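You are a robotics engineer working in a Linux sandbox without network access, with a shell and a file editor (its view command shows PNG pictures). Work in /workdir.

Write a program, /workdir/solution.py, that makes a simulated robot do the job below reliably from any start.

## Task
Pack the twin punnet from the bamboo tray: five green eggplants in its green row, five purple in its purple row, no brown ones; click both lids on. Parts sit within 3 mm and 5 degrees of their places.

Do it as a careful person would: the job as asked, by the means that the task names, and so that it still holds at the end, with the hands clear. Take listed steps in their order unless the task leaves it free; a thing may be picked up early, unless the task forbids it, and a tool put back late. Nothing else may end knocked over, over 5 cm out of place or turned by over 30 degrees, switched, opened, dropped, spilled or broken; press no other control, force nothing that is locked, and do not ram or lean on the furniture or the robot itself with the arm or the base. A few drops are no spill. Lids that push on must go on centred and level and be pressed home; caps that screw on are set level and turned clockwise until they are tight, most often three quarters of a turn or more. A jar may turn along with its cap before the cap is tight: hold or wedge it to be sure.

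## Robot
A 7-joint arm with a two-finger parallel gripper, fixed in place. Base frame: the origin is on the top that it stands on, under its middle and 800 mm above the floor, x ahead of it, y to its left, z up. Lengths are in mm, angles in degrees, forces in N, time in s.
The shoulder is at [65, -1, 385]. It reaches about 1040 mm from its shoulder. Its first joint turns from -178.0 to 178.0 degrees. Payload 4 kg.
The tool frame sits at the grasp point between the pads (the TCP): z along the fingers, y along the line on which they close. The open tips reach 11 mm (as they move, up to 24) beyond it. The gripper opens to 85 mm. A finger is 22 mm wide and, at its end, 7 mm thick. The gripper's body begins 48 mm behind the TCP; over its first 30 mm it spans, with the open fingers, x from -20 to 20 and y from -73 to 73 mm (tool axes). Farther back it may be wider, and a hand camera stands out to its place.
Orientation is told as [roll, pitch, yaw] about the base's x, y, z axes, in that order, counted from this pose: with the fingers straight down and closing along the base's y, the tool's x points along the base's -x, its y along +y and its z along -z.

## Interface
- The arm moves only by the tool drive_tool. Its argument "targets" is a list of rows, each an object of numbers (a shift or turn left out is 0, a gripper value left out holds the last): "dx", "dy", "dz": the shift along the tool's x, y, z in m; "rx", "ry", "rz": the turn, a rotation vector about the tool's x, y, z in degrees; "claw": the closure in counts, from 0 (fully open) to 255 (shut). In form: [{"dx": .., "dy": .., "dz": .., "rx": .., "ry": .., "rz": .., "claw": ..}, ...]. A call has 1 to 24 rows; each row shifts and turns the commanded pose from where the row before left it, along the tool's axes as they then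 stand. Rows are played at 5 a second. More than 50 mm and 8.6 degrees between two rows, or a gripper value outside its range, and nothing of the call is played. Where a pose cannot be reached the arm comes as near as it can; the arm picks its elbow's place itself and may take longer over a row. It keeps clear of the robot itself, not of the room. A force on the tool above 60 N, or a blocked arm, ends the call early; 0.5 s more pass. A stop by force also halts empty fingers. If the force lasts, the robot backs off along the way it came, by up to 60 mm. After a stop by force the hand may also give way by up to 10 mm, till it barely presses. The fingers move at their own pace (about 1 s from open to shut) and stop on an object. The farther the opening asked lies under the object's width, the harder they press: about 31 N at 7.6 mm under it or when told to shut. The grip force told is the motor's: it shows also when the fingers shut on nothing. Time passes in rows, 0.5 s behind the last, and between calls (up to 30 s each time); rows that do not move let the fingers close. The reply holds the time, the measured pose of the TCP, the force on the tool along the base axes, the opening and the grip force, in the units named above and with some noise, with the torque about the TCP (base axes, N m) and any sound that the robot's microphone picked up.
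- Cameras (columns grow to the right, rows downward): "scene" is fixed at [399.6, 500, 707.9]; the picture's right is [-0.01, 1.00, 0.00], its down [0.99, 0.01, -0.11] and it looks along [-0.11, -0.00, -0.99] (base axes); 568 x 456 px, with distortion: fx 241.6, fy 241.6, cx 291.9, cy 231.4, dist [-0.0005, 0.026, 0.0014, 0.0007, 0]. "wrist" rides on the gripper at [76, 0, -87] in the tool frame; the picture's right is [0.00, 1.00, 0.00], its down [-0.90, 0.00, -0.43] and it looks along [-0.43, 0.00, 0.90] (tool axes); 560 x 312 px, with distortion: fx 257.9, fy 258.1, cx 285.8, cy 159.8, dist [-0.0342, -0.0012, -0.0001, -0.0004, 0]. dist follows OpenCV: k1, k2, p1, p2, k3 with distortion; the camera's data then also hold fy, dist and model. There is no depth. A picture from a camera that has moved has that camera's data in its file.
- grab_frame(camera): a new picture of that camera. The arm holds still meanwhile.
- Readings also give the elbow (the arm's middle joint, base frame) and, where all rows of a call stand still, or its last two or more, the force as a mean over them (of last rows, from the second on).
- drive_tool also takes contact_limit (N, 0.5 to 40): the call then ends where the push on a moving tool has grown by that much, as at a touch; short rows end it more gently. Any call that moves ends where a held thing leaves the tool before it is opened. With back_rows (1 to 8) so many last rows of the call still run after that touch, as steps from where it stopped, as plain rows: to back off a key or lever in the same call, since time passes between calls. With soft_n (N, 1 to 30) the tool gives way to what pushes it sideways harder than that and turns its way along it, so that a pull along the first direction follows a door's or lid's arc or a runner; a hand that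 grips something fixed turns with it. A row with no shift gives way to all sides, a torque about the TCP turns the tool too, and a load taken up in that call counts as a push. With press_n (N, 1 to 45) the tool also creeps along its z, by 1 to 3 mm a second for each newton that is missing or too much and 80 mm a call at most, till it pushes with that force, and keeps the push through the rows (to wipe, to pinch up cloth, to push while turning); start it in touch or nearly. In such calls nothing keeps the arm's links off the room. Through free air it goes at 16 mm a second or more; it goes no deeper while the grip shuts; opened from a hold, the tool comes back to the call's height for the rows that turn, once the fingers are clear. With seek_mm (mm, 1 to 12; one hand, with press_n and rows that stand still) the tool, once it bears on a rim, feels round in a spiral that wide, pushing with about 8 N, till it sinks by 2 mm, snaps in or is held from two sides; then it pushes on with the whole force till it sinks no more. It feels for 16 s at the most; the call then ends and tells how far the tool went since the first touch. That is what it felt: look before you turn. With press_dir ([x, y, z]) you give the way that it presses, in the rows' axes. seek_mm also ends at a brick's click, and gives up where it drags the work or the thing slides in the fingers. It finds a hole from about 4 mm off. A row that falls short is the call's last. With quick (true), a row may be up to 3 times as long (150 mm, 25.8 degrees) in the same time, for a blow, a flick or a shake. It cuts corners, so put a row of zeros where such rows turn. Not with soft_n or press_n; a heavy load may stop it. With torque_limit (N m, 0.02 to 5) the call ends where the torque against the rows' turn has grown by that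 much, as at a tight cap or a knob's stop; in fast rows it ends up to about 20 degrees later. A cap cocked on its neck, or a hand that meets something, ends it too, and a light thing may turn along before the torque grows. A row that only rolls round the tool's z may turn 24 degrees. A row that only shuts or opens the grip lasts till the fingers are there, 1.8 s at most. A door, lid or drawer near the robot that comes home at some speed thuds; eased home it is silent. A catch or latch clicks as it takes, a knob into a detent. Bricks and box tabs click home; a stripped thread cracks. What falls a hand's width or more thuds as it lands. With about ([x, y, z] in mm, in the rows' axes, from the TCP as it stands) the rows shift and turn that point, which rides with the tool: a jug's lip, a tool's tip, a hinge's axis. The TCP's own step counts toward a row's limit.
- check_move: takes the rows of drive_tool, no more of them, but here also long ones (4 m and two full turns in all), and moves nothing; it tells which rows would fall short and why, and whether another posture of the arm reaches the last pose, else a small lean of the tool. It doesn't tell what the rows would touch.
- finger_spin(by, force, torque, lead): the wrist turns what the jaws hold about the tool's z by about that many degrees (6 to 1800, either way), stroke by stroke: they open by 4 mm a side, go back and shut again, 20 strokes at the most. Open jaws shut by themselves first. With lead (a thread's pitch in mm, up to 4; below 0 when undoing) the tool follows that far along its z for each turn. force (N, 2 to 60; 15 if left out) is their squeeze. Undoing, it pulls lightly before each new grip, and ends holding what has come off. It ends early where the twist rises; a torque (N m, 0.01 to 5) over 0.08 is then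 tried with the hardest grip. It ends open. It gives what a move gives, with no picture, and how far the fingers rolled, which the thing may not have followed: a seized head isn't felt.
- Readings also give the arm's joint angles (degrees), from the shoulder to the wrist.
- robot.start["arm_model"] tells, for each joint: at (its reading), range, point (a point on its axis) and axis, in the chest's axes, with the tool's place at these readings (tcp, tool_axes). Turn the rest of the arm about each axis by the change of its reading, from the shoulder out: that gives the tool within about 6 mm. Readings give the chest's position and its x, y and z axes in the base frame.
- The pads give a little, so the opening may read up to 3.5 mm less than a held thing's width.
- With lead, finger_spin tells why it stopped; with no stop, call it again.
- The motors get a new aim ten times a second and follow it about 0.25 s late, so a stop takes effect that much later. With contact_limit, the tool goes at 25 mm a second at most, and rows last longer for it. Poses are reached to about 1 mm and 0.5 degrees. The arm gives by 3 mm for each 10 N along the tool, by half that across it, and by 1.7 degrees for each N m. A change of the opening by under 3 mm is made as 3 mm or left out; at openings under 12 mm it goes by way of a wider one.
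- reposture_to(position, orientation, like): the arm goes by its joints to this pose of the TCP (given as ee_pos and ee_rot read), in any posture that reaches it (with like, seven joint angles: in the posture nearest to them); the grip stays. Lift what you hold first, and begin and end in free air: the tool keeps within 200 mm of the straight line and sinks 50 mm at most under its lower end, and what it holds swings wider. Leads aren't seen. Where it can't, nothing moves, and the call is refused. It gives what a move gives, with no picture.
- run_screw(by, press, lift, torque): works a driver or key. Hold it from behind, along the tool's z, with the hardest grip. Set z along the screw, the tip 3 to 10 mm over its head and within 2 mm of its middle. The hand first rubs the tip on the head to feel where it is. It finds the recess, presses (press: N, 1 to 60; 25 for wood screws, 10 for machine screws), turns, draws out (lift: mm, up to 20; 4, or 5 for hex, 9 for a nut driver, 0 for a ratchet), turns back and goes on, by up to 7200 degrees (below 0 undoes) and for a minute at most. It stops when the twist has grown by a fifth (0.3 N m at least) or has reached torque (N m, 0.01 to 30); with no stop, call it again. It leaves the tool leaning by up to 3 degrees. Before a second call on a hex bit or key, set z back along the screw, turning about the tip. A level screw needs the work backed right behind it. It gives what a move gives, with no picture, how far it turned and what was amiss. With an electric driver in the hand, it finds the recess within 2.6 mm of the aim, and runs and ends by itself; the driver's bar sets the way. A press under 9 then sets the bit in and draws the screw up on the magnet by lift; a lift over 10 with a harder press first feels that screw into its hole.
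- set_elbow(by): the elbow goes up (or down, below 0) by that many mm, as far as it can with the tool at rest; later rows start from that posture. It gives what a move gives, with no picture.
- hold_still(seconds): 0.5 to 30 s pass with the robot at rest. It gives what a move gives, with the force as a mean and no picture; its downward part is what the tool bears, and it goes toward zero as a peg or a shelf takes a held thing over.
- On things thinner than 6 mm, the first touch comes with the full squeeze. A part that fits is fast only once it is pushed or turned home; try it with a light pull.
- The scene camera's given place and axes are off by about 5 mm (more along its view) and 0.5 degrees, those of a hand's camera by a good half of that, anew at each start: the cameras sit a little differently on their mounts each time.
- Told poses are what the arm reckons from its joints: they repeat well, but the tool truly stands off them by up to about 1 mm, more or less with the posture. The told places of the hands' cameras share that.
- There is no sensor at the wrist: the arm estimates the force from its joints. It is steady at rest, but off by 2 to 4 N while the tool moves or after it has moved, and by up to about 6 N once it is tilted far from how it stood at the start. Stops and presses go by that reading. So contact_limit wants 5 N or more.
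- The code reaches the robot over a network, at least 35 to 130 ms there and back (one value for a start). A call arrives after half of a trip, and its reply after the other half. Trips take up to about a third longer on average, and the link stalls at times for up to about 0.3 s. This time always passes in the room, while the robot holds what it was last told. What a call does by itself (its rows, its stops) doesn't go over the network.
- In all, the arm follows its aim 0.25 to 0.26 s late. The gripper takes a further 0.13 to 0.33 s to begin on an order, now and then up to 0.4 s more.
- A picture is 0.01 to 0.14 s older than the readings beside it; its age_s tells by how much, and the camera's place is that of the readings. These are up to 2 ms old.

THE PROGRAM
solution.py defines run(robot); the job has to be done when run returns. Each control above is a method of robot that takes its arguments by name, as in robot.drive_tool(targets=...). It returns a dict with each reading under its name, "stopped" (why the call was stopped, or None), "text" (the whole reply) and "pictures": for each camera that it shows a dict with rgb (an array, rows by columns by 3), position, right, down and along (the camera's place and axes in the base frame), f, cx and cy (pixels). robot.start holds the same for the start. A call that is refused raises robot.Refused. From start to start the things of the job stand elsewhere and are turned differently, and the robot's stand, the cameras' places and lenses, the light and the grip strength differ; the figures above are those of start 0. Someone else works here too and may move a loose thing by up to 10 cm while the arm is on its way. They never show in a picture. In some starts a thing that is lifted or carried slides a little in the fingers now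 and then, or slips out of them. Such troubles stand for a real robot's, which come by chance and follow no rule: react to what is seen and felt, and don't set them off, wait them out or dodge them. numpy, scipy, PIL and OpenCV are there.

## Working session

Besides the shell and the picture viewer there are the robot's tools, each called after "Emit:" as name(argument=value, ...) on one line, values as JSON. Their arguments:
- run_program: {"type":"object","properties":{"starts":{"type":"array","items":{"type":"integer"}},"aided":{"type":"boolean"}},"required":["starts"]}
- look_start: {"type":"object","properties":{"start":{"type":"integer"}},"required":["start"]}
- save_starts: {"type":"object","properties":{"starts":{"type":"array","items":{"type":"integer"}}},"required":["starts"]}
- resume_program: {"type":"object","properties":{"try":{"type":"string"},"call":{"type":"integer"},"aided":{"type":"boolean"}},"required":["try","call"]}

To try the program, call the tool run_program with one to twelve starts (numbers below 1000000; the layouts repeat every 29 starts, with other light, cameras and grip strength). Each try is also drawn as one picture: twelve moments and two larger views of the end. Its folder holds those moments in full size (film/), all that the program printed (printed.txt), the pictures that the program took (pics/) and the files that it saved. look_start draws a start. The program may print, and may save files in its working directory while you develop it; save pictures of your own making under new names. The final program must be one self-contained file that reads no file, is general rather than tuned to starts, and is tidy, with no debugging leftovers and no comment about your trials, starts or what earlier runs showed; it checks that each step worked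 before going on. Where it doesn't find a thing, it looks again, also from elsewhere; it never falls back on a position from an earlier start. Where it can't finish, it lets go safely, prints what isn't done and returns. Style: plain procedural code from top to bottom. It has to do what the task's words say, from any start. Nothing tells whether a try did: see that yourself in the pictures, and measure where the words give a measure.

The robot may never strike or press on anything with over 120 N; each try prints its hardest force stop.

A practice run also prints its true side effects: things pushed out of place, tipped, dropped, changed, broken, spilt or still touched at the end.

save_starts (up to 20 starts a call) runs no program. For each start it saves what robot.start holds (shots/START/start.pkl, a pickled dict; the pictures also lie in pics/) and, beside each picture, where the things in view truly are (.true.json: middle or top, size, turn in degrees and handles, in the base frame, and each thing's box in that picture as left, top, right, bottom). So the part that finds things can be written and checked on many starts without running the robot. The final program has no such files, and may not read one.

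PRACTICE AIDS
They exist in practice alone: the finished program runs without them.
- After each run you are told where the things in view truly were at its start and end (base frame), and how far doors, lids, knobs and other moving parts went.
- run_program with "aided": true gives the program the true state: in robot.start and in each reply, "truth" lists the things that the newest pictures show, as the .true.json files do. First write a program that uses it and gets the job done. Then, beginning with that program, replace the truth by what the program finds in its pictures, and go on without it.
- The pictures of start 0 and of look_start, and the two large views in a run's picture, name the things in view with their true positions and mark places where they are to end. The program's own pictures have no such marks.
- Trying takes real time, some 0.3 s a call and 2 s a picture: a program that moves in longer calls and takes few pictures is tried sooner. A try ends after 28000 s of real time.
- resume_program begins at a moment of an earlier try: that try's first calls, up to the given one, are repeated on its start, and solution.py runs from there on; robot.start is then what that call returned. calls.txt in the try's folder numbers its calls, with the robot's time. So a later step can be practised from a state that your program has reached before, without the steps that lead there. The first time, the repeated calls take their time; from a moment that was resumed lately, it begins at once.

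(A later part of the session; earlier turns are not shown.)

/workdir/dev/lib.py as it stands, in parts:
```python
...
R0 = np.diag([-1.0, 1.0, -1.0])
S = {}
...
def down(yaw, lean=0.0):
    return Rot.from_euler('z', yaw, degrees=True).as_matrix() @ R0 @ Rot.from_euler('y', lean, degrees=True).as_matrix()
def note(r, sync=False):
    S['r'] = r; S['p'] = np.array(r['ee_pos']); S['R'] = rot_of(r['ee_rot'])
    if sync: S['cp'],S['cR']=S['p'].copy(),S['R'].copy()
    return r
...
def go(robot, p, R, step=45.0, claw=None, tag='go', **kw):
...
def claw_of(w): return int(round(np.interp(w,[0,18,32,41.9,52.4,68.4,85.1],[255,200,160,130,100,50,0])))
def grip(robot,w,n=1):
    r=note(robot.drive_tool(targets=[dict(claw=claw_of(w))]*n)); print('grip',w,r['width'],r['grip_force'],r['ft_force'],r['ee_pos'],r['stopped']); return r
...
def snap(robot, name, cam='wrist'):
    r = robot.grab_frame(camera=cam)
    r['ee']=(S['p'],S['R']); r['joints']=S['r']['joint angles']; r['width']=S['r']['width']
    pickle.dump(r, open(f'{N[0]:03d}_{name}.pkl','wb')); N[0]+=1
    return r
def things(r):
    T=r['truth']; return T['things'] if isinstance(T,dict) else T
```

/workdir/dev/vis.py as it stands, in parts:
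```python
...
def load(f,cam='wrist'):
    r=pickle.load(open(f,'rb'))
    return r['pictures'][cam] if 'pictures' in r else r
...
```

```bash
cd /workdir; grep -E '^(HELD|PLACED|grip 28|set|   mean|down)' runs/009_start2/printed.txt | cut -c1-170; grep -n -A32 'go \[372' runs/009_start2/printed.txt | cut -c1-200 | head -40
```

```text
down [767.  55.  41.] err [ 0.3  0.2 -0.1] [ 0.   0.  -0.2] t 15.9 F [-0.5, -0.5, -1.0] w 47.2 0.0 []
grip 28 32.4 19.2 [-0.9, -1.0, -0.7] [767.0, 55.2, 40.6] None
HELD 41 [([533.0, -118.0, 36.0], 4, -39.0, [15.0, 57.0])] [ 534. -118.    0.]
set [ 534. -118.   49.] err [ 0.1 -0.2  0. ] [-0.1  0.1 -0.2] t 22.6 F [-1.9, -1.3, 0.5] w 32.4 19.7 []
set [ 534. -118.   48.] err [ 0.3 -0.2  0.7] [-0.1  0.1 -0.2] t 23.4 F [-2.0, -1.3, 2.2] w 32.4 19.7 []
set [ 534. -118.   47.] err [0.6 0.  1.7] [-0.2 -0.  -0.2] t 24.1 F [-2.7, -1.1, 4.5] w 32.4 20.2 []
   mean [-2.56, -1.12, 4.58] [534.7, -118.0, 48.7]
set [ 534. -118.   46.] err [ 0.7 -0.1  2.3] [-0.2 -0.  -0.2] t 26.1 F [-3.3, -1.0, 6.5] w 32.4 19.1 []
set [ 534. -118.   45.] err [ 0.7 -0.1  3.2] [-0.2 -0.  -0.2] t 26.8 F [-3.5, -0.9, 6.9] w 32.4 19.2 []
   mean [-3.4, -0.93, 6.89] [534.7, -118.1, 48.2]
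PLACED [([534.0, -118.0, 31.0], 3, -39.0, [11.0, 52.0])] [ 534. -118.    0.]
down [712.  61.  42.] err [0.1 0.  0.3] [ 0.2 -0.3 -0.2] t 37.7 F [-0.3, -1.9, -0.4] w 47.2 0.0 []
grip 28 32.7 19.4 [-1.3, -1.0, -0.4] [712.3, 61.1, 42.4] None
HELD 42 [([534.0, -76.0, 36.0], 3, 101.0, [16.0, 57.0])] [534.  -75.5   0. ]
set [534.  -75.5  50. ] err [ 0.2  0.  -0.5] [0.  0.  0.3] t 44.6 F [-1.3, 0.4, -0.4] w 32.7 18.9 []
set [534.  -75.5  49. ] err [0.2 0.  0.6] [0.  0.  0.3] t 45.4 F [-1.3, 0.4, -0.3] w 32.7 19.4 []
set [534.  -75.5  48. ] err [0.5 0.  1. ] [0.  0.  0.3] t 46.1 F [-2.1, 0.1, 2.7] w 32.7 19.6 []
   mean [-2.07, 0.07, 2.71] [534.5, -75.5, 49.0]
set [534.  -75.5  47. ] err [0.5 0.  2. ] [-0.1  0.   0.3] t 47.9 F [-2.6, 0.1, 4.8] w 32.7 19.7 []
set [534.  -75.5  46. ] err [0.8 0.  3.1] [-0.1  0.   0.3] t 48.7 F [-3.3, 0.3, 6.8] w 32.7 19.3 []
   mean [-3.21, 0.23, 6.78] [535.0, -75.6, 49.1]
PLACED [([535.0, -76.0, 31.0], 3, 101.0, [11.0, 52.0])] [534.  -75.5   0. ]
down [655.  64.  43.] err [0.3 0.1 0.6] [-0.1  0.   0.3] t 56.7 F [-1.2, -1.6, 0.6] w 47.5 0.1 []
grip 28 31.6 14.9 [0.0, -1.7, -0.3] [655.1, 64.2, 43.6] None
HELD 43 [([534.0, -32.0, 35.0], 4, -74.0, [14.0, 56.0])] [534. -33.   0.]
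set [534. -33.  51.] err [0.4 0.1 0.6] [ 0.1 -0.2 -0.1] t 63.4 F [-1.2, -1.0, 0.2] w 31.6 14.7 []
set [534. -33.  50.] err [0.3 0.1 0.3] [ 0.1 -0.2 -0.1] t 64.2 F [-2.0, -0.4, -0.7] w 31.6 14.7 []
set [534. -33.  49.] err [0.4 0.1 1.2] [ 0.1 -0.2 -0.1] t 64.9 F [-2.4, -0.6, 1.9] w 31.6 15.1 []
   mean [-2.42, -0.63, 1.94] [534.4, -32.9, 50.2]
set [534. -33.  48.] err [0.5 0.1 2.2] [ 0.1 -0.1 -0.1] t 66.7 F [-3.2, -0.6, 4.1] w 31.6 14.7 []
set [534. -33.  47.] err [0.5 0.2 3.2] [ 0.1 -0.1 -0.1] t 67.5 F [-3.8, -0.5, 6.2] w 32.1 15.1 []
   mean [-3.79, -0.49, 6.24] [534.5, -32.8, 50.2]
PLACED [([534.0, -32.0, 31.0], 3, -74.0, [11.0, 52.0])] [534. -33.   0.]
down [708.   2.  44.] err [0.4 0.6 0.6] [0.2 0.2 0.4] t 75.3 F [-0.9, 0.1, 0.6] w 47.5 0.1 []
grip 28 33.5 19.8 [0.7, -0.8, -0.2] [708.2, 2.6, 44.4] None
HELD 44 [([534.0, 9.0, 37.0], 2, -4.0, [16.0, 57.0])] [534.    9.5   0. ]
set [534.    9.5  52. ] err [-0.6  0.  -0.2] [-0.1  0.1 -0.1] t 83.5 F [-1.2, -0.4, 0.3] w 33.5 19.9 []
set [534.    9.5  51. ] err [0.2 0.1 0.5] [-0.1  0.1 -0.1] t 84.3 F [-0.8, -1.3, 0.1] w 33.5 20.3 []
set [534.    9.5  50. ] err [0.2 0.1 0.9] [-0.1  0.1 -0.1] t 85.0 F [-0.5, -0.7, 1.2] w 33.5 19.6 []
   mean [-0.4, -0.66, 1.28] [534.1, 9.6, 50.9]
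set [534.    9.5  49. ] err [0.1 0.1 1.9] [-0.1  0.1 -0.1] t 86.8 F [-1.0, -0.7, 3.5] w 33.5 19.7 []
set [534.    9.5  48. ] err [0.1 0.1 2.9] [-0.1  0.2 -0.1] t 87.6 F [-1.6, -0.8, 5.4] w 33.5 19.7 []
   mean [-1.56, -0.7, 5.47] [534.1, 9.6, 50.9]
PLACED [([534.0, 9.0, 31.0], 3, -5.0, [11.0, 52.0])] [534.    9.5   0. ]
down [650.   7.  45.] err [ 0.  -0.2  0.2] [ 0.1 -0.2  0.4] t 94.8 F [-1.4, -0.6, 1.0] w 47.2 0.1 []
grip 28 32.4 17.9 [-0.5, -2.0, -0.2] [650.5, 7.3, 45.2] None
HELD 45 [([534.0, 52.0, 35.0], 2, -13.0, [15.0, 56.0])] [534.  52.   0.]
set [534.  52.  53.] err [ 0.5  0.2 -0.1] [ 0.2 -0.2 -0.1] t 102.5 F [-1.1, 0.3, 0.8] w 32.4 17.9 []
set [534.  52.  52.] err [ 0.5  0.1 -0.1] [ 0.2 -0.2 -0.1] t 103.2 F [-1.4, -0.3, 1.2] w 32.4 18.0 []
set [534.  52.  51.] err [0.5 0.  0.9] [ 0.1 -0.2 -0.1] t 104.0 F [-1.9, -0.4, 3.4] w 32.1 18.0 []
   mean [-1.81, -0.42, 3.32] [534.5, 52.0, 51.9]
set [534.  52.  50.] err [0.6 0.  1.9] [ 0.1 -0.2 -0.1] t 105.8 F [-2.4, -0.5, 5.4] w 32.4 17.9 []
set [534.  52.  49.] err [0.6 0.  2.9] [ 0.1 -0.2 -0.1] t 106.5 F [-2.9, -0.6, 7.4] w 32.4 18.2 []
   mean [-2.93, -0.59, 7.4] [534.6, 52.0, 51.9]
PLACED [([535.0, 51.0, 31.0], 3, -13.0, [11.0, 52.0])] [534.  52.   0.]
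down [760. -66.  41.] err [0.6 0.  0.8] [ 0.2  0.1 -0.1] t 115.5 F [-0.9, -0.4, 0.7] w 47.2 0.0 []
grip 28 32.7 21.3 [-1.5, -0.5, 2.7] [760.8, -66.0, 42.0] None
HELD 41 [([471.0, -119.0, 35.0], 3, -154.0, [15.0, 56.0])] [ 472. -118.    0.]
set [ 472. -118.   49.] err [-0.2 -0.3  0.2] [-0.1  0.1 -0. ] t 123.3 F [-1.5, -1.1, 0.5] w 32.7 22.0 []
set [ 472. -118.   48.] err [-0.2 -0.4  1. ] [-0.1  0.1 -0. ] t 124.1 F [-1.2, -1.1, 1.6] w 32.7 21.5 []
set [ 472. -118.   47.] err [-0.1 -0.4  1.8] [-0.1  0.1 -0. ] t 124.8 F [-1.8, -1.0, 3.6] w 32.7 21.3 []
   mean [-1.74, -0.99, 3.64] [471.9, -118.4, 48.8]
PLACED [([470.0, -119.0, 31.0], 3, -154.0, [11.0, 52.0])] [ 472. -118.    0.]
down [703. -58.  42.] err [-0.6 -0.1 -0.9] [-0.1  0.1 -0.1] t 133.2 F [-1.3, -0.5, -0.2] w 47.5 0.0 []
grip 28 32.1 16.2 [-1.2, -0.4, -0.1] [702.5, -58.1, 41.1] None
HELD 42 [([472.0, -76.0, 38.0], 3, -101.0, [17.0, 58.0])] [472.  -75.5   0. ]
set [472.  -75.5  50. ] err [ 0.4 -0.4 -0.2] [-0.1  0.1 -0. ] t 140.2 F [-0.2, -0.6, -0.2] w 32.1 15.5 []
set [472.  -75.5  49. ] err [ 0.3 -0.2 -0.1] [-0.1  0.1 -0. ] t 140.9 F [-1.5, -0.9, 0.2] w 32.1 16.0 []
set [472.  -75.5  48. ] err [ 0.6 -0.2  0.6] [-0.   0.1 -0. ] t 141.7 F [-1.5, -1.2, 2.8] w 32.1 15.9 []
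   mean [-1.22, -1.21, 2.68] [472.5, -75.7, 48.5]
PLACED [([473.0, -76.0, 31.0], 3, -101.0, [11.0, 52.0])] [472.  -75.5   0. ]
down [641. -54.  43.] err [-0.4  0.3 -0.5] [-0.   0.1 -0.1] t 149.2 F [-1.6, -1.3, 0.9] w 47.2 0.2 []
grip 28 32.4 18.7 [-1.9, 0.3, 0.0] [640.8, -53.8, 42.9] None
HELD 43 [([472.0, -34.0, 37.0], 3, 73.0, [16.0, 57.0])] [472. -33.   0.]
set [472. -33.  51.] err [ 0.3 -0.2 -0.3] [ 0.  -0.2 -0.2] t 155.8 F [-0.8, -0.1, -0.5] w 32.4 18.5 []
set [472. -33.  50.] err [ 0.1 -0.2 -0.4] [ 0.  -0.2 -0.2] t 156.5 F [-1.2, -0.4, -0.6] w 32.4 18.7 []
set [472. -33.  49.] err [ 0.  -0.2  0.6] [ 0.  -0.2 -0.2] t 157.3 F [-1.0, -0.4, -1.0] w 32.4 18.9 []
   mean [-1.04, -0.45, -0.99] [472.0, -33.2, 49.6]
PLACED [([472.0, -34.0, 31.0], 3, 72.0, [11.0, 52.0])] [472. -33.   0.]
down [ 695. -114.   44.] err [-0.3 -0.1 -0.5] [ 0.  -0.2 -0.2] t 165.0 F [-0.8, -0.7, -0.1] w 47.2 0.0 []
grip 28 32.4 17.6 [-0.5, -0.3, 0.0] [694.7, -113.7, 44.0] None
HELD 44 [([472.0, 10.0, 36.0], 2, 146.0, [16.0, 56.0])] [472.    9.5   0. ]
set [472.    9.5  52. ] err [ 0.5  0.  -0.2] [ 0.1 -0.   0.2] t 171.8 F [-0.9, -0.9, -0.6] w 32.4 17.7 []
set [472.    9.5  51. ] err [ 0.3 -0.1 -0.3] [ 0.1 -0.   0.2] t 172.6 F [-0.6, -1.8, 1.0] w 32.4 17.4 []
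set [472.    9.5  50. ] err [ 0.3 -0.1  0.7] [ 0.1 -0.   0.2] t 173.3 F [-0.9, -1.9, 3.4] w 32.4 18.0 []
   mean [-0.87, -1.92, 3.38] [472.3, 9.4, 50.7]
PLACED [([472.0, 10.0, 31.0], 3, 145.0, [11.0, 52.0])] [472.    9.5   0. ]
down [ 639. -109.   45.] err [-0.1  0.3  0. ] [-0.1  0.   0.2] t 180.9 F [-0.9, -0.7, -0.6] w 47.5 0.1 []
grip 28 33.2 21.2 [-0.9, -0.7, -0.4] [638.9, -108.7, 45.2] None
HELD 45 [([472.0, 52.0, 36.0], 2, 172.0, [15.0, 56.0])] [472.  52.   0.]
set [472.  52.  53.] err [ 0.6  0.  -0.2] [-0.1 -0.1 -0.2] t 187.9 F [-1.8, -0.3, -0.1] w 33.2 21.1 []
set [472.  52.  52.] err [0.6 0.2 0.2] [ 0.  -0.1 -0.2] t 188.6 F [-1.8, -0.7, 1.0] w 33.2 21.6 []
set [472.  52.  51.] err [0.8 0.2 1.2] [ 0.   0.  -0.2] t 189.4 F [-1.8, -0.8, 4.1] w 33.2 20.3 []
   mean [-1.7, -0.8, 4.24] [472.7, 52.2, 52.2]
PLACED [([472.0, 52.0, 31.0], 3, 172.0, [11.0, 52.0])] [472.  52.   0.]
167:go [372. -58. 160.] err [-0.2  0.4  0.9] [ 0.2  0.1 -0.1] t 197.0 F [-0.2, 0.7, -0.6] w 85.3 0.1 []
168:go [372. -58.  85.] err [-0.2  0.2  0.3] [ 0.   0.  -0.1] t 198.1 F [-1.1, -1.0, 1.2] w 68.3 0.1 []
169:go [372. -58.  51.] err [-0.4  0.3 -0.8] [-0.   0.1 -0.2] t 199.3 F [-1.2, -1.0, 1.2] w 68.3 0.0 []
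170-grip 45 46.4 7.1 [-1.0, -0.6, 3.8] [371.8, -57.6, 51.5] None
171-[([372.0, -58.0, 21.0], 0, 180.0, [0.0, 41.0]), ([273.0, -47.0, 21.0], 0, 174.0, [0.0, 41.0]), ([503.0, -33.0, 18.0], 0, 180.0, [9.0, 26.0])]
172:go [372. -58. 125.] err [ 0.   0.1 -0.2] [ 0.1  0.1 -0.2] t 202.4 F [-1.6, -0.4, -1.7] w 46.4 6.5 []
173-go [534. -33. 125.] err [-0.1  1.  -0.6] [-0.1  0.2  0.3] t 204.7 F [-0.6, -0.8, -0.6] w 45.9 7.5 []
174-[([534.0, -33.0, 93.0], 0, -180.0, [72.0, 114.0]), ([273.0, -47.0, 21.0], 0, 174.0, [0.0, 41.0]), ([503.0, -33.0, 18.0], 0, 180.0, [9.0, 26.0])]
175-[534. -33.   0.]
176-go [534. -33.  87.] err [-0.3  0.3 -0.1] [-0.2  0.2 -0.1] t 206.6 F [-1.0, -0.4, -0.2] w 52.9 34.3 []
177-[([534.0, -33.0, 57.0], 0, 180.0, [36.0, 77.0]), ([273.0, -47.0, 21.0], 0, 174.0, [0.0, 41.0]), ([503.0, -33.0, 18.0], 0, 180.0, [9.0, 26.0])]
178-go [534. -33.  78.] err [0.2 0.6 0. ] [-0.2  0.2 -0.1] t 207.6 F [-0.2, -0.6, 0.4] w 52.9 35.1 []
179-go [534. -33.  76.] err [ 0.   0.7 -0.7] [-0.2  0.1 -0.1] t 208.3 F [0.4, -0.4, -0.4] w 52.9 34.5 []
180-go [534. -33.  74.] err [ 0.1  0.6 -0.8] [-0.2  0.2 -0.1] t 209.1 F [-1.9, -0.5, 0.9] w 52.9 34.7 []
181-go [534. -33.  72.] err [0.  0.5 0. ] [-0.2  0.1 -0.1] t 209.8 F [-1.2, -0.5, -0.5] w 52.9 34.9 []
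182-go [534. -33.  70.] err [0.1 0.7 0.1] [-0.2  0.1 -0.1] t 210.6 F [-2.0, -1.0, 1.5] w 52.9 34.6 []
183-go [534. -33.  68.] err [0.4 0.7 2. ] [-0.2  0.1 -0.1] t 211.3 F [-2.8, -1.0, 5.5] w 52.9 34.8 []
184-go [534. -33.  66.] err [1.  0.6 3.9] [-0.2  0.2 -0.1] t 212.1 F [-3.7, -1.0, 9.3] w 52.9 34.6 []
185-go [534. -33.  64.] err [1.3 0.5 5.8] [-0.1  0.1 -0.1] t 212.8 F [-4.1, -0.4, 12.9] w 52.9 35.1 []
186-go [534. -33.  62.] err [0.8 0.4 6.8] [-0.1  0.1 -0. ] t 213.6 F [-4.9, -0.7, 14.6] w 52.9 34.8 ['heard: snap']
187-[([535.0, -33.0, 39.0], 0, 180.0, [18.0, 59.0]), ([273.0, -47.0, 21.0], 0, 174.0, [0.0, 41.0]), ([503.0, -33.0, 17.0], 0, 180.0, [9.0, 26.0])]
188-go [534.  -33.   69.3] err [ 0.7  0.4 -0.3] [-0.   0.1 -0. ] t 214.5 F [-1.0, -0.9, 0.8] w 52.9 34.8 []
189-grip 56 55.1 0.1 [-1.0, -0.8, 0.3] [534.7, -32.6, 69.0] None
190-go [534. -33. 110.] err [0.1 0.8 0.2] [-0.   0.1 -0. ] t 217.7 F [-0.7, -1.4, -1.1] w 55.1 0.1 []
191-[([535.0, -33.0, 39.0], 0, 180.0, [18.0, 59.0]), ([273.0, -47.0, 21.0], 0, 174.0, [0.0, 41.0]), ([504.0, -33.0, 18.0], 0, 180.0, [9.0, 26.0])]
192-go [273. -47. 160.] err [ 0.2 -1.1 -0.3] [0.2 0.1 0.1] t 222.4 F [0.6, -1.0, -1.2] w 85.3 0.2 []
193-go [273. -47.  85.] err [ 2.1 -1.  65.9] [-0.4 -0.2  0.2] t 223.7 F [-1.4, -0.3, 0.9] w 68.0 0.1 []
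194-go [273. -47.  51.] err [ 3.5 -1.4 87.2] [-0.9  0.   0.1] t 224.7 F [-0.4, -0.1, -1.1] w 68.0 0.0 []
195-grip 45 45.1 0.1 [-0.4, -0.1, -1.0] [276.5, -48.4, 138.2] None
196-[([535.0, -33.0, 39.0], 0, 180.0, [18.0, 59.0]), ([273.0, -47.0, 21.0], 0, 174.0, [0.0, 41.0]), ([504.0, -33.0, 18.0], 0, 180.0, [9.0, 26.0])]
197-go [273. -47. 125.] err [ 3.7 -0.7 61.1] [-0.6  0.1  0.1] t 227.9 F [-1.8, -0.1, -1.7] w 45.1 0.0 []
198-go [472. -33. 125.] err [ 2.5 -0.8 41.5] [-0.4 -0.3  0.1] t 229.8 F [-0.3, -0.7, -1.1] w 45.1 0.0 []
199-[([535.0, -33.0, 39.0], 0, 180.0, [18.0, 59.0]), ([273.0, -47.0, 21.0], 0, 174.0, [0.0, 41.0]), ([504.0, -33.0, 18.0], 0, 180.0, [9.0, 26.0])]
200-[472. -33.   0.]
201-go [472. -33.  87.] err [ 0.7 -0.6 28.8] [-0.2 -0.3  0.1] t 231.6 F [-0.7, 0.6, -0.1] w 45.1 0.2 []
202-[([535.0, -33.0, 39.0], 0, 180.0, [18.0, 59.0]), ([273.0, -47.0, 21.0], 0, 174.0, [0.0, 41.0]), ([504.0, -33.0, 18.0], 0, 180.0, [9.0, 26.0])]
203-go [472. -33.  78.] err [ 1.2  0.2 20.2] [-0.2 -0.3  0. ] t 232.9 F [-0.2, -0.8, 0.4] w 45.1 0.1 []
204-go [472. -33.  76.] err [ 1.2  0.  20.3] [-0.2 -0.3  0. ] t 233.7 F [-1.2, -0.5, 0.4] w 45.1 0.1 []
```

```bash
cd /workdir; python3 - <<'E'
import pickle,json,numpy as np
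r=pickle.load(open('shots/2/start.pkl','rb'))
print(r.keys()); print(r['text']); 
m=r['arm_model']
for k,v in m.items():
    if isinstance(v,list) and isinstance(v[0],dict):
        for j in v: print(j)
    else: print(k,v)
for s in list(range(29)):
    if s==15: s=44
    T=json.load(open(f'shots/{s}/pics/000_scene.true.json'))['things']
    r=pickle.load(open(f'shots/{s}/start.pkl','rb'))
    print(s,[(t['centre'][:2],t['yaw'],round(np.hypot(t['centre'][0]-65,t['centre'][1]))) for t in T if 'punnet' in t['name']],r['ee_pos'],r['chest position'])
E
cat dev/ex5.py; head -c 5000 runs/008_start11/printed.txt
```

```text
dict_keys(['stopped', 'text', 'clock', 'ee_pos', 'ee_rot', 'ft_force', 'ft_torque', 'width', 'grip_force', 'joint angles', 'elbow', 'chest position', 'chest axes', 'pictures', 'arm_model'])
clock: 0.0
ee_pos: [559.8, -125.1, 312.8]
ee_rot: [0.0, 0.0, 0.0]
ft_force: [0.0, 0.0, 0.0]
ft_torque: [0.0, 0.0, 0.0]
width: 85.3
grip_force: 0.0
joint angles: [14.3, 38.6, 50.9, 81.3, -30.2, 74.3, -141.4]
elbow: [319.8, 58.1, 710.9]
chest position: [-0.1, 0.0, 384.9]
chest axes: [[1.0, -0.0004, 0.0], [0.0004, 1.0, 0.0], [0.0, 0.0, 1.0]]
at [14.29, 38.57, 50.87, 81.29, -30.19, 74.31, -141.44]
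range [[-175.0, 175.0], [-126.0, 126.0], [-175.0, 175.0], [2.0, 145.0], [-175.0, 175.0], [-117.0, 117.0], [-175.0, 175.0]]
point [[60.0, 0.0, -128.3], [61.3, -5.2, 0.0], [190.0, 21.0, 164.5], [319.9, 58.2, 325.9], [479.6, -61.9, 266.4], [559.6, -125.2, 237.8], [559.7, -125.0, 70.3]]
axis [[0.0, 0.0, 1.0], [-0.2467, 0.9691, 0.0], [-0.6042, -0.1538, -0.7819], [0.432, 0.7613, -0.4836], [-0.7533, 0.5994, 0.2706], [0.6227, 0.7824, 0.0006], [-0.0002, -0.0006, 1.0]]
slides [False, False, False, False, False, False, False]
tcp [559.7, -124.9, -71.7]
tool_axes [[-1.0, -0.0007, -0.0002], [-0.0007, 1.0, 0.0006], [0.0002, 0.0006, -1.0]]
0 [([322.0, 226.0], -135.0, 342), ([240.0, 172.0], -130.0, 245), ([379.0, 332.0], -135.0, 457)] [117.0, 530.6, 259.1] [-0.1, -0.0, 384.9]
1 [([307.0, 227.0], -141.0, 332), ([202.0, 187.0], -125.0, 232), ([379.0, 332.0], -135.0, 457)] [192.1, 514.0, 266.9] [0.0, 0.1, 384.9]
2 [([372.0, -58.0], 180.0, 312), ([273.0, -47.0], 174.0, 213), ([503.0, -33.0], 180.0, 439)] [559.8, -125.1, 312.8] [-0.1, 0.0, 384.9]
3 [([380.0, 237.0], -130.0, 394), ([242.0, 231.0], -137.0, 291)] [527.4, 61.1, 281.2] [-0.0, 0.1, 384.8]
4 [([273.0, 255.0], -131.0, 329), ([219.0, 152.0], -133.0, 216), ([379.0, 332.0], -135.0, 457)] [179.4, 512.8, 279.4] [0.1, 0.1, 384.9]
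5 [([291.0, 235.0], -137.0, 326), ([204.0, 180.0], -131.0, 227), ([379.0, 332.0], -135.0, 457)] [261.6, 463.7, 317.5] [0.1, 0.0, 384.8]
6 [([293.0, 235.0], -134.0, 327), ([245.0, 107.0], -139.0, 209), ([379.0, 332.0], -135.0, 457)] [498.3, 217.2, 267.7] [0.0, -0.1, 385.0]
7 [([270.0, 126.0], -139.0, 241), ([211.0, 56.0], -130.0, 156), ([308.0, 262.0], -135.0, 357)] [18.6, 450.0, 262.4] [-0.1, -0.0, 384.9]
8 [([434.0, 15.0], 179.0, 369), ([303.0, 42.0], 154.0, 242), ([553.0, 17.0], 180.0, 488)] [520.4, -156.8, 322.2] [0.2, -0.0, 384.8]
9 [([343.0, 259.0], -132.0, 380), ([327.0, 134.0], -145.0, 294), ([414.0, 368.0], -135.0, 507)] [161.5, 430.3, 318.8] [-0.1, -0.2, 384.9]
10 [([297.0, 295.0], -137.0, 375), ([202.0, 228.0], -128.0, 266)] [540.0, 63.7, 334.3] [0.0, 0.1, 384.9]
11 [([294.0, 244.0], -137.0, 335), ([245.0, 116.0], -142.0, 214), ([379.0, 332.0], -135.0, 457)] [377.9, 333.2, 255.3] [0.1, -0.0, 384.9]
12 [([293.0, 229.0], -133.0, 323), ([249.0, 142.0], -145.0, 232), ([379.0, 332.0], -135.0, 457)] [344.5, 291.9, 328.4] [-0.0, -0.0, 385.0]
13 [([325.0, 282.0], -131.0, 384), ([217.0, 215.0], -111.0, 263)] [538.8, 70.7, 251.5] [0.1, -0.1, 384.9]
14 [([365.0, 95.0], -180.0, 315), ([250.0, 31.0], 180.0, 188), ([503.0, 67.0], -180.0, 443)] [341.2, 280.2, 251.6] [0.1, 0.0, 384.7]
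44 [([296.0, 227.0], -137.0, 324), ([213.0, 180.0], -135.0, 233), ([379.0, 332.0], -135.0, 457)] [243.2, 402.6, 250.2] [-0.2, -0.0, 384.8]
16 [([364.0, -81.0], -180.0, 310), ([265.0, -37.0], -176.0, 203), ([503.0, -33.0], 180.0, 439)] [525.3, -138.3, 353.5] [-0.1, 0.1, 384.7]
17 [([259.0, 211.0], -139.0, 287), ([206.0, 86.0], -112.0, 165), ([344.0, 297.0], -135.0, 407)] [369.2, 332.9, 346.4] [-0.1, 0.2, 384.9]
18 [([249.0, 211.0], -141.0, 280), ([219.0, 116.0], -136.0, 193), ([344.0, 297.0], -135.0, 407)] [448.7, 99.9, 353.8] [-0.1, 0.1, 384.9]
19 [([267.0, 256.0], -132.0, 326), ([240.0, 142.0], -128.0, 225)] [542.3, 43.5, 312.2] [-0.1, -0.0, 384.9]
20 [([269.0, 257.0], 45.0, 328), ([217.0, 135.0], -140.0, 203), ([379.0, 332.0], -135.0, 457)] [433.7, 327.5, 248.3] [0.0, 0.0, 384.8]
21 [([383.0, 60.0], -177.0, 324), ([271.0, 18.0], 167.0, 207), ([503.0, 67.0], 180.0, 443)] [290.5, 366.9, 252.9] [-0.1, 0.1, 384.8]
22 [([277.0, 346.0], -136.0, 406), ([243.0, 196.0], -116.0, 265), ([379.0, 403.0], -135.0, 511)] [501.4, 209.5, 353.3] [0.0, 0.0, 384.6]
23 [([376.0, 41.0], 176.0, 314), ([247.0, 58.0], -178.0, 191), ([503.0, 67.0], -180.0, 443)] [518.8, -161.4, 345.9] [-0.1, 0.1, 384.8]
24 [([294.0, 231.0], -132.0, 325), ([217.0, 172.0], -131.0, 230), ([379.0, 332.0], -135.0, 457)] [433.3, 327.8, 304.3] [0.1, 0.0, 384.7]
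25 [([282.0, 254.0], -133.0, 334), ([197.0, 159.0], -109.0, 207), ([379.0, 332.0], -135.0, 457)] [409.5, 110.7, 311.0] [0.0, -0.0, 384.7]
26 [([297.0, 223.0], -125.0, 322), ([130.0, 216.0], 36.0, 226), ([344.0, 368.0], -135.0, 462)] [348.6, 365.7, 292.7] [0.0, 0.1, 384.7]
27 [([322.0, 204.0], -135.0, 328), ([215.0, 142.0], -157.0, 207), ([379.0, 332.0], -135.0, 457)] [200.3, 444.8, 259.1] [0.0, -0.0, 384.8]
28 [([316.0, 226.0], -136.0, 338), ([229.0, 172.0], -141.0, 238), ([379.0, 332.0], -135.0, 457)] [300.3, 358.5, 282.7] [-0.0, -0.0, 384.9]
def run(robot):
    note(robot.start,True)
    Z=np.array([0,0,1.]);az=45
    c=np.array([379.,332.3,0])
    for side in (-90,90):
      r=note(robot.reposture_to(position=[c[0],c[1],200.], orientation=[0,0,az+side], like=[az,35,0,95,0,50,-side]),True)
      print(r['joint angles'])
      for (x,y,yaw) in ((245,116,38),(211,56,50),(206,86,68),(130,216,36),(270,126,41)):
        for lean in (0,-20,20,-35,35):
            R=down(yaw+side,lean);p=np.array([x,y,49.])
            rows=rows_to(S['cp'],S['cR'],p+80*Z,R,400,100)+rows_to(p+80*Z,R,p,R,40)
            r=robot.check_move(targets=rows)
            print(side,(x,y,yaw),lean,r['text'].replace('\n',' | ')[:420])
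    print(r)
[43.7, 34.7, -3.3, 100.2, 2.6, 45.4, 86.6]
-90 (245, 116, 38) 0 would fall short: row 1, 2, 3 (row 1: joint 4 at its end (1 is at the shoulder); short by 21.0 mm and 1.0 degrees; no clear posture reaches the last pose from here; it does with the tool turned by [-9.0, 12.0, 0.0] degrees about the base axes)
-90 (245, 116, 38) -20 every row is in reach
-90 (245, 116, 38) 20 every row is in reach
-90 (245, 116, 38) -35 every row is in reach
-90 (245, 116, 38) 35 every row is in reach
-90 (211, 56, 50) 0 would fall short: row 1, 2, 3 (row 1: joint 4 at its end (1 is at the shoulder); short by 82.0 mm and 2.0 degrees; no clear posture reaches the last pose from here; it does with the tool turned by [-12.0, 10.0, 0.0] degrees about the base axes)
-90 (211, 56, 50) -20 would fall short: row 1, 2, 3 (row 1: joint 4 at its end (1 is at the shoulder); short by 99.0 mm and 6.0 degrees; no clear posture reaches the last pose from here; it does with the tool turned by [-22.0, 18.0, -10.0] degrees about the base axes)
-90 (211, 56, 50) 20 every row is in reach
-90 (211, 56, 50) -35 would fall short: row 1, 2, 3 (row 1: joint 4 at its end (1 is at the shoulder); short by 93.0 mm and 10.0 degrees; no clear posture reaches the last pose from here; it does with the tool turned by [-19.0, 16.0, -17.0] degrees about the base axes)
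-90 (211, 56, 50) 35 every row is in reach
-90 (206, 86, 68) 0 would fall short: row 1, 2, 3 (row 1: joint 4 at its end (1 is at the shoulder); short by 69.0 mm and 5.0 degrees; no clear posture reaches the last pose from here; it does with the tool turned by [-14.0, 6.0, 0.0] degrees about the base axes)
-90 (206, 86, 68) -20 would fall short: row 1, 2, 3 (row 1: joint 4 at its end (1 is at the shoulder); short by 98.0 mm and 10.0 degrees; no clear posture reaches the last pose from here; it does with the tool turned by [-11.0, 27.0, -7.0] degrees about the base axes)
-90 (206, 86, 68) 20 every row is in reach
-90 (206, 86, 68) -35 would fall short: row 1, 2, 3 (row 1: joint 4 at its end (1 is at the shoulder); short by 91.0 mm and 12.0 degrees; no clear posture reaches the last pose from here; it does with the tool turned by [-8.0, 26.0, -12.0] degrees about the base axes)
-90 (206, 86, 68) 35 every row is in reach
-90 (130, 216, 36) 0 would fall short: row 2, 3 (row 2: joint 4 at its end (1 is at the shoulder); short by 31.0 mm and 0.0 degrees; no clear posture reaches the last pose from here)
-90 (130, 216, 36) -20 would fall short: row 2, 3 (row 2: the arm would meet the robot's body; short by 30.0 mm and 0.0 degrees; no clear posture reaches the last pose from here)
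-90 (130, 216, 36) 20 would fall short: row 1, 2, 3 (row 1: joint 4 at its end (1 is at the shoulder); short by 48.0 mm and 4.0 degrees; no clear posture reaches the last pose from here)
-90 (130, 216, 36) -35 would fall short: row 2, 3 (row 2: the arm would meet the robot's body; short by 31.0 mm and 0.0 degrees; no clear posture reaches the last pose from here)
-90 (130, 216, 36) 35 would fall short: row 1, 2, 3 (row 1: joint 4 at its end (1 is at the shoulder); short by 51.0 mm and 6.0 degrees; no clear posture reaches the last pose from here)
-90 (270, 126, 41) 0 every row is in reach
-90 (270, 126, 41) -20 every row is in reach
-90 (270, 126, 41) 20 every row is in reach
-90 (270, 126, 41) -35 every row is in reach
-90 (270, 126, 41) 35 every row is in reach
[43.8, 34.5, -3.2, 100.6, 2.3, 44.8, -92.8]
90 (245, 116, 38) 0 would fall short: row 1, 2, 3 (row 1: joint 4 at its end (1 is at the shoulder); short by 20.0 mm and 1.0 degrees; no clear posture reaches the last pose from here; it does with the tool turned by [-15.0, 2.0, 0.0] degrees about the base axes)
90 (245, 116, 38) -20 every row is in reach
90 (245, 116, 38) 20 would fall short: row 1, 2, 3 (row 1: joint 4 at its end (1 is at the shoulder); short by 11.0 mm and 1.0 degrees; another posture of the arm reaches the last pose)
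90 (245, 116, 38) -35 every row is in reach
90 (245, 116, 38) 35 every row is in reach
90 (211, 56, 50) 0 would fall short: row 1, 2, 3 (row 1: joint 4 at its end (1 is at the shoulder); short by 83.0 mm and 2.0 degrees; no clear posture reaches the last pose from here; it does with the tool turned by [-11.0, 10.0, 0.0] degrees about the base axes)
90 (211, 56, 50) -20 every row is in reach
90 (211, 56, 50) 20 would fall short: row 1, 2, 3 (row 1: joint 4 at its end (1 is at the shoulder); short by 98.0 mm and 6.0 degrees; no clear posture reaches the last pose from here; it does with the tool turned by [-29.0, -3.0, -7.0] degrees about the base axes)
90 (211, 56, 50) -35 every row is in reach
90 (211, 56, 50) 35 would fall short: row 1, 2, 3 (row 1: joint 4 at its end (1 is at the shoulder); short by 95.0 mm and 10.0 degrees; no clear posture reaches the last pose from here; it does with the tool turned by [-9.0, 8.0, -9.0] degrees about the base axes)
90 (206, 86, 68) 0 would fall short: row 1, 2, 3 (row 1: joint 4 at its end (1 is at the shoul
```

```bash
cd /workdir; cat > dev/ex7.py <<'E'
def view(target,yaw,lean,dist,row=-0.17):
    R=down(yaw,lean); a=np.radians(25.5)+np.arctan(row)
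    d=R@np.array([-np.sin(a),0,np.cos(a)])
    return np.array(target)-dist*d-R@np.array([76,0,-86.5]),R
def run(robot):
    note(robot.start,True); S['cR']=R0.copy()
    T = things(robot.start)
    pun = [t for t in T if t['name']=='twin punnet']
    if not pun:
        note(robot.reposture_to(position=[300,300,350.], orientation=[0,0,-45], like=[45,35,0,95,0,50,90]),True)
        pun=[t for t in things(snap(robot,'find')) if t['name']=='twin punnet']
    pun=pun[0]
    c = np.array(pun['centre']); az = (pun['yaw']+180+180)%360-180
    ex=np.array([np.cos(np.radians(az)),np.sin(np.radians(az)),0]);ey=np.array([-ex[1],ex[0],0]);Z=np.array([0,0,1.])
    c[2]=0
    p,R=view(c+15*Z,az-270,0,360)
    r=note(robot.reposture_to(position=list(p), orientation=[0,0,az+90], like=[az,35,0,95,0,50,-90]),True)
    S['cp'],S['cR']=p,R
    def shot(name):
        note(robot.drive_tool(targets=[{}])); return snap(robot,name)
    for k,(y,l,d) in enumerate([(-270,0,360),(-270,0,230),(-180,0,330),(-180,0,210),(-90,0,230),(-90,0,360),(-90,25,280)]):
        go(robot,*view(c+15*Z,az+y,l,d),claw=0); shot(f'cal{k}')
    go(robot,*view(c+200*ex,az-90,25,360,-0.1)); r=shot('tray')
    eggs=[t for t in things(r) if t['name']=='trimmed eggplant']
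    R=down(az-90)
    cnt={1:0,-1:0}
    for i,e in enumerate(eggs[:4]):
        p=np.array(e['centre']);p[2]=0
        go(robot,p-50*ey+100*Z,R,claw=claw_of(48)); shot(f'hovA{i}')
        go(robot,p+75*Z,R); shot(f'hovB{i}')
        if i>1: continue
        go(robot,p+42*Z,R,step=15,tag='down')
        grip(robot,28,2)
        snap(robot,f'grip{i}')
        go(robot,p+100*Z,R,step=20,tag='lift')
        s=1 if i==0 else -1;q=c+s*31*ex+(i*3-2)*42.5*ey
        go(robot,q+100*Z,R)
        go(robot,q+62*Z,R,step=15)
        shot(f'held{i}')
        go(robot,q+47*Z,R,step=4,contact_limit=8)
        grip(robot,38,2)
        grip(robot,46)
        go(robot,q+85*Z,R,step=10,tag='up')
        shot(f'placed{i}')
        go(robot,q+100*Z,R)
    go(robot,*view(c-170*ex,az-90,25,380,-0.1),claw=0); shot('lids')
    go(robot,*view(c-170*ex,az-180,0,400,-0.1),claw=0); shot('lidsB')
E
cat dev/lib.py dev/ex7.py > solution.py
```

```text
(no output)
```

Emit:
run_program(starts=[0,3,7,8,10,13,14,17,19,22,25,26], aided=true)

```text
start 0: the program ran to its end; ended at 85 s after 85 calls; force stops 0; side effects: none; picture: runs/010_start0/film.png
truly, at the start (base frame, mm): trimmed eggplant middle [481.0, 580.0, 24.0], turned 18.0 degrees; trimmed eggplant middle [446.0, 538.0, 24.0], turned 158.0 degrees; trimmed eggplant middle [412.0, 492.0, 24.0], turned -17.0 degrees; trimmed eggplant middle [493.0, 502.0, 24.0], turned 52.0 degrees; trimmed eggplant middle [457.0, 456.0, 24.0], turned 44.0 degrees; trimmed eggplant middle [578.0, 508.0, 24.0], turned -97.0 degrees; trimmed eggplant middle [540.0, 464.0, 24.0], turned -44.0 degrees; trimmed eggplant middle [503.0, 415.0, 24.0], turned 130.0 degrees; trimmed eggplant middle [583.0, 428.0, 24.0], turned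 -157.0 degrees; trimmed eggplant middle [548.0, 383.0, 24.0], turned -131.0 degrees; punnet lid middle [322.0, 226.0, 21.0], turned -135.0 degrees; punnet lid middle [240.0, 172.0, 21.0], turned -130.0 degrees; twin punnet middle [379.0, 332.0, 18.0], turned -135.0 degrees
truly, at the end (base frame, mm): trimmed eggplant middle [461.0, 295.0, 31.0], turned 18.0 degrees; trimmed eggplant middle [327.0, 340.0, 31.0], turned 158.0 degrees; trimmed eggplant middle [412.0, 492.0, 24.0], turned -17.0 degrees; trimmed eggplant middle [493.0, 502.0, 24.0], turned 52.0 degrees; trimmed eggplant middle [457.0, 456.0, 24.0], turned 44.0 degrees; trimmed eggplant middle [578.0, 508.0, 24.0], turned -97.0 degrees; trimmed eggplant middle [540.0, 464.0, 24.0], turned -44.0 degrees; trimmed eggplant middle [503.0, 415.0, 24.0], turned 130.0 degrees; trimmed eggplant middle [583.0, 428.0, 24.0], turned -157.0 degrees; trimmed eggplant middle [548.0, 383.0, 24.0], turned -131.0 degrees; punnet lid middle [322.0, 226.0, 21.0], turned -135.0 degrees; punnet lid middle [240.0, 172.0, 21.0], turned -130.0 degrees; twin punnet middle [379.0, 332.0, 18.0], turned -135.0 degrees; bamboo tray middle [516.0, 481.0, 8.0], turned -128.0 degrees
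truly, parts that move: scale needle turns from -60 (shut) to 410 (open) degrees: -0 at the start, -0 to -0 on the way, -0 at the end
1, -0.9, 1.0] [481.4, 579.8, 42.4] None
lift [481. 580. 100.] err [ 0.2 -0.6 -0.1] [-0.1  0.   0. ] t 38.0 F [0.9, -2.6, 1.7] w 32.4 14.3 []
go [461.  293.8 100. ] err [-0.52 -0.42  0.8 ] [-0.  -0.1  0. ] t 40.2 F [0.3, 0.3, 1.3] w 32.4 14.0 []
go [461.  293.8  62. ] err [ 0.18 -0.22  0.1 ] [-0.1  0.   0. ] t 41.3 F [1.3, 1.0, 0.4] w 32.4 14.0 []
go [461.  293.8  47. ] err [0.08 0.38 2.  ] [-0.1  0.1 -0. ] t 43.4 F [-0.4, -1.7, 4.4] w 32.4 14.5 []
grip 38 37.7 0.2 [0.4, -0.8, 0.0] [460.9, 294.2, 48.9] None
grip 46 45.6 0.1 [0.3, -0.9, -0.1] [460.9, 294.2, 48.8] None
up [461.  293.8  85. ] err [-0.22  0.28  0.6 ] [-0.1  0.   0. ] t 47.5 F [0.7, 0.3, -1.1] w 45.6 0.0 []
go [461.  293.8 100. ] err [ 0.28 -0.22 -0.1 ] [-0.1  0.   0. ] t 49.0 F [1.5, -1.5, -1.4] w 45.6 0.1 []
go [481.4 502.6 100. ] err [ 0.64 -0.24 -0.5 ] [-0.1  0.3 -0.2] t 50.6 F [1.2, -0.6, -0.6] w 48.5 0.0 []
go [446. 538.  75.] err [ 0.4  0.  -0.2] [ 0.2  0.3 -0.2] t 52.3 F [1.2, -0.3, -0.7] w 48.5 0.1 []
down [446. 538.  42.] err [ 0.1  0.6 -0.2] [ 0.1  0.2 -0.1] t 54.3 F [0.0, -0.6, -1.0] w 48.5 0.1 []
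grip 28 32.9 17.0 [-0.3, -0.3, -0.5] [446.1, 538.2, 42.5] None
lift [446. 538. 100.] err [ 1.4 -0.2  0.1] [ 0.1 -0.2 -0.1] t 57.5 F [0.9, 0.1, -1.1] w 32.9 16.7 []
go [327.  340.1 100. ] err [ 0.57  1.07 -0.1 ] [ 0.1 -0.2 -0.1] t 60.1 F [2.2, 0.5, 2.2] w 32.9 16.5 []
go [327.  340.1  62. ] err [-0.13  0.47  0.2 ] [ 0.1 -0.2 -0.1] t 62.0 F [1.0, -0.4, 0.6] w 32.9 16.8 []
go [327.  340.1  47. ] err [-0.13  0.67  2.4 ] [ 0.2 -0.2 -0.1] t 64.1 F [0.3, 0.2, 6.5] w 32.9 17.0 []
grip 38 37.9 0.1 [0.9, 0.1, 1.0] [326.7, 340.8, 49.3] None
grip 46 46.1 0.0 [0.9, 0.0, 1.0] [326.7, 340.8, 49.3] None
up [327.  340.1  85. ] err [ 0.67 -0.33  0.  ] [ 0.1 -0.2 -0.1] t 68.1 F [-1.3, 2.0, 1.0] w 46.1 0.0 []
go [327.  340.1 100. ] err [-0.13 -0.23  0.4 ] [-0.1  0.1 -0. ] t 69.8 F [-0.3, 0.4, -0.6] w 46.1 0.0 []
go [447.4 456.6 100. ] err [-0.36  0.36 -1.3 ] [-0.5  0.   0. ] t 71.1 F [0.0, 0.8, -0.2] w 46.1 0.0 []
go [412. 492.  75.] err [ 0.5  0.5 -0.2] [-0.1  0.3 -0. ] t 72.8 F [-0.7, -0.4, 1.7] w 46.1 0.1 []
go [528.4 466.6 100. ] err [-0.56  0.26  0.4 ] [-0.2 -0.2  0. ] t 74.8 F [1.0, -1.1, 0.6] w 46.1 0.0 []
go [493. 502.  75.] err [ 0.2 -0.6 -0.6] [0.3 0.2 0.1] t 76.5 F [-0.1, 0.7, -0.5] w 46.1 0.0 []
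go [306.1 164.5 267.9] err [-0.25 -0.93 -0.72] [0.3 0.4 0.1] t 80.0 F [1.1, -1.9, 0.1] w 84.7 0.0 []
go [300.8 253.8 289.9] err [ 0.49 -0.41 -0.18] [-0.1 -0.  -0. ] t 83.8 F [-0.8, 0.5, -0.8] w 84.7 0.0 []

start 3: the program ran to its end; ended at 96 s after 87 calls; force stops 0; side effects: none; picture: runs/010_start3/film.png
truly, at the start (base frame, mm): trimmed eggplant middle [528.0, 597.0, 24.0], turned 19.0 degrees; trimmed eggplant middle [494.0, 554.0, 24.0], turned 159.0 degrees; trimmed eggplant middle [461.0, 508.0, 24.0], turned -15.0 degrees; trimmed eggplant middle [542.0, 519.0, 24.0], turned 54.0 degrees; trimmed eggplant middle [507.0, 473.0, 24.0], turned 46.0 degrees; trimmed eggplant middle [627.0, 528.0, 24.0], turned -96.0 degrees; trimmed eggplant middle [590.0, 483.0, 24.0], turned -42.0 degrees; trimmed eggplant middle [554.0, 433.0, 24.0], turned 131.0 degrees; trimmed eggplant middle [634.0, 448.0, 24.0], turned -156.0 degrees; trimmed eggplant middle [600.0, 402.0, 24.0], turned -130.0 degrees; punnet lid middle [380.0, 237.0, 21.0], turned -130.0 degrees; punnet lid middle [242.0, 231.0, 21.0], turned -137.0 degrees; scale bowl middle [693.0, -99.0, 212.0], turned -135.0 degrees; scale needle middle [644.0, -50.0, 94.0], turned to -0.0 degrees (shut -60.0, open 410.0); dial scale cradle middle [693.0, -99.0, 185.0], slid to -0.0 (shut -2.0, open 16.0); zero screw middle [635.0, -157.0, 110.0], turned to 0.0 degrees (shut -150.0, open 150.0)
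truly, at the end (base frame, mm): trimmed eggplant middle [528.0, 597.0, 24.0], turned 19.0 degrees; trimmed eggplant middle [362.0, 376.0, 31.0], turned 158.0 degrees; trimmed eggplant middle [461.0, 508.0, 24.0], turned -15.0 degrees; trimmed eggplant middle [542.0, 519.0, 24.0], turned 54.0 degrees; trimmed eggplant middle [507.0, 473.0, 24.0], turned 46.0 degrees; trimmed eggplant middle [627.0, 528.0, 24.0], turned -96.0 degrees; trimmed eggplant middle [590.0, 483.0, 24.0], turned -42.0 degrees; trimmed eggplant middle [554.0, 433.0, 24.0], turned 131.0 degrees; trimmed eggplant middle [634.0, 448.0, 24.0], turned -156.0 degrees; trimmed eggplant middle [600.0, 402.0, 24.0], turned -130.0 degrees; punnet lid middle [380.0, 237.0, 21.0], turned -130.0 degrees; punnet lid middle [242.0, 231.0, 21.0], turned -137.0 degrees; twin punnet middle [414.0, 368.0, 18.0], turned -135.0 degrees; bamboo tray middle [565.0, 499.0, 8.0], turned -127.0 degrees
truly, parts that move: scale needle turns from -60 (shut) to 410 (open) degrees: -0 at the start, -0 to -0 on the way, -0 at the end; dial scale cradle slides from -2 (shut) to 16 (open) mm: -0 at the start, -0 to -0 on the way, -0 at the end; zero screw turns from -150 (shut) to 150 (open) degrees: 0 at the start, 0 to 0 on the way, 0 at the end
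.48 -15.22  -5.1 ] [ 1.5 -1.6 -0.1] t 46.9 F [0.2, 0.4, 0.7] w 28.4 0.1 []
go [496.  329.8  62. ] err [ 0.68 -9.32 -3.5 ] [ 0.8 -1.3 -0.2] t 48.1 F [1.1, -0.8, 0.9] w 28.4 0.0 []
STOP stopped in row 4: the force on the tool changed by as much as was asked; the commanded pose now lies on the row's line, as far along as the tool got
go [496.  329.8  47. ] err [ 1.88 -6.42  2.4 ] [ 0.4 -1.  -0.2] t 50.7 F [-0.2, -1.9, 2.5] w 28.4 0.8 []
grip 38 37.2 0.2 [0.0, -0.6, 1.2] [497.5, 322.3, 48.5] None
grip 46 45.2 0.0 [0.0, -0.5, 1.3] [496.8, 322.5, 48.6] None
up [496.  329.8  85. ] err [ 0.68 -7.82 -1.4 ] [ 0.7 -0.6 -0.2] t 54.6 F [-0.3, -1.3, -0.8] w 45.2 0.1 []
go [496.  329.8 100. ] err [ 1.08 -5.42 -0.9 ] [ 0.7 -0.6 -0.2] t 56.3 F [0.6, -0.6, 0.4] w 45.2 0.1 []
go [529.4 518.6 100. ] err [ 1.04 -5.04  1.4 ] [ 0.4 -0.5  0.2] t 58.7 F [-1.0, 0.1, -0.1] w 48.4 0.0 []
go [494. 554.  75.] err [-0.6 -2.5  0. ] [ 0.2 -0.4  0.2] t 61.5 F [-0.3, -0.7, 1.2] w 48.4 0.0 []
down [494. 554.  42.] err [-0.5 -1.1  0.4] [ 0.2 -0.5  0.2] t 63.7 F [-0.1, 0.1, -0.3] w 48.4 0.1 []
grip 28 32.8 22.1 [0.0, -0.2, -0.2] [494.0, 552.4, 42.9] None
lift [494. 554. 100.] err [ 0.  -1.2  0.7] [ 0.1 -0.2  0.2] t 67.2 F [1.5, -0.3, -0.3] w 32.8 22.0 []
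go [362.  376.1 100. ] err [-0.33 -0.13  0.2 ] [ 0.1 -0.2  0.2] t 69.8 F [-0.4, -1.7, -0.5] w 32.8 22.7 []
go [362.  376.1  62. ] err [-0.33 -0.83  0.4 ] [ 0.1 -0.2 -0.3] t 71.7 F [-0.8, 0.0, -0.4] w 32.8 22.3 []
go [362.  376.1  47. ] err [ 0.57 -0.43  2.5 ] [ 0.1 -0.1 -0.3] t 74.0 F [-0.3, -2.2, 5.1] w 32.8 22.3 []
grip 38 37.6 0.2 [0.0, -1.0, 0.5] [362.6, 375.6, 49.4] None
grip 46 45.6 0.0 [-0.1, -1.0, 0.5] [362.6, 375.6, 49.4] None
up [362.  376.1  85. ] err [-0.43 -0.63  0.8 ] [ 0.1 -0.2 -0.3] t 78.4 F [0.1, -1.4, -1.0] w 45.6 0.1 []
go [362.  376.1 100. ] err [-0.53 -0.73  0.3 ] [-0.  -0.2  0.2] t 80.1 F [-1.0, -1.2, -0.6] w 45.6 0.0 []
go [496.4 472.6 100. ] err [-0.56 -0.14 -0.4 ] [-0.4 -0.2  0.2] t 81.5 F [0.2, -2.1, 0.1] w 48.8 0.0 []
go [461. 508.  75.] err [ 1.4 -0.1  0. ] [0.  0.2 0. ] t 83.4 F [0.7, -1.4, -0.1] w 48.8 0.1 []
go [577.4 483.6 100. ] err [-1.16 -0.04 -0.3 ] [-0.1 -0.3  0.1] t 85.5 F [-1.3, -0.1, -0.9] w 48.8 0.1 []
go [542. 519.  75.] err [ 0.7 -0.3 -0.2] [0.  0.2 0. ] t 87.4 F [-0.2, -1.6, 0.0] w 48.8 0.0 []
go [341.1 200.5 267.9] err [-0.85  0.57 -0.52] [ 0.1  0.2 -0.1] t 91.2 F [-0.1, 0.8, -0.3] w 85.2 0.0 []
go [335.8 289.8 289.9] err [ 0.19  0.29 -0.18] [-0.1  0.1 -0.2] t 95.1 F [0.5, -0.3, -0.6] w 85.2 0.1 []

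start 7: the program ran to its end; ended at 86 s after 85 calls; force stops 0; side effects: none; picture: runs/010_start7/film.png
truly, at the start (base frame, mm): trimmed eggplant middle [407.0, 520.0, 24.0], turned 14.0 degrees; trimmed eggplant middle [369.0, 480.0, 24.0], turned 153.0 degrees; trimmed eggplant middle [332.0, 438.0, 24.0], turned -21.0 degrees; trimmed eggplant middle [414.0, 441.0, 24.0], turned 48.0 degrees; trimmed eggplant middle [374.0, 399.0, 24.0], turned 40.0 degrees; trimmed eggplant middle [499.0, 441.0, 24.0], turned -101.0 degrees; trimmed eggplant middle [458.0, 400.0, 24.0], turned -48.0 degrees; trimmed eggplant middle [417.0, 354.0, 24.0], turned 126.0 degrees; trimmed eggplant middle [498.0, 361.0, 24.0], turned -161.0 degrees; trimmed eggplant middle [459.0, 319.0, 24.0], turned -135.0 degrees; punnet lid middle [270.0, 126.0, 21.0], turned -139.0 degrees; punnet lid middle [211.0, 56.0, 21.0], turned -130.0 degrees; twin punnet middle [308.0, 262.0, 18.0], turned -135.0 degrees
truly, at the end (base frame, mm): trimmed eggplant middle [390.0, 224.0, 31.0], turned 14.0 degrees; trimmed eggplant middle [256.0, 271.0, 31.0], turned 153.0 degrees; trimmed eggplant middle [332.0, 438.0, 24.0], turned -21.0 degrees; trimmed eggplant middle [414.0, 441.0, 24.0], turned 48.0 degrees; trimmed eggplant middle [374.0, 399.0, 24.0], turned 40.0 degrees; trimmed eggplant middle [499.0, 441.0, 24.0], turned -101.0 degrees; trimmed eggplant middle [458.0, 400.0, 24.0], turned -48.0 degrees; trimmed eggplant middle [417.0, 354.0, 24.0], turned 126.0 degrees; trimmed eggplant middle [498.0, 361.0, 24.0], turned -161.0 degrees; trimmed eggplant middle [459.0, 319.0, 24.0], turned -135.0 degrees; punnet lid middle [270.0, 126.0, 21.0], turned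 -139.0 degrees; punnet lid middle [211.0, 56.0, 21.0], turned -130.0 degrees; twin punnet middle [308.0, 262.0, 18.0], turned -135.0 degrees; bamboo tray middle [435.0, 419.0, 8.0], turned -133.0 degrees
10.1 [-2.3, 0.2, 1.3] [407.2, 520.1, 41.6] None
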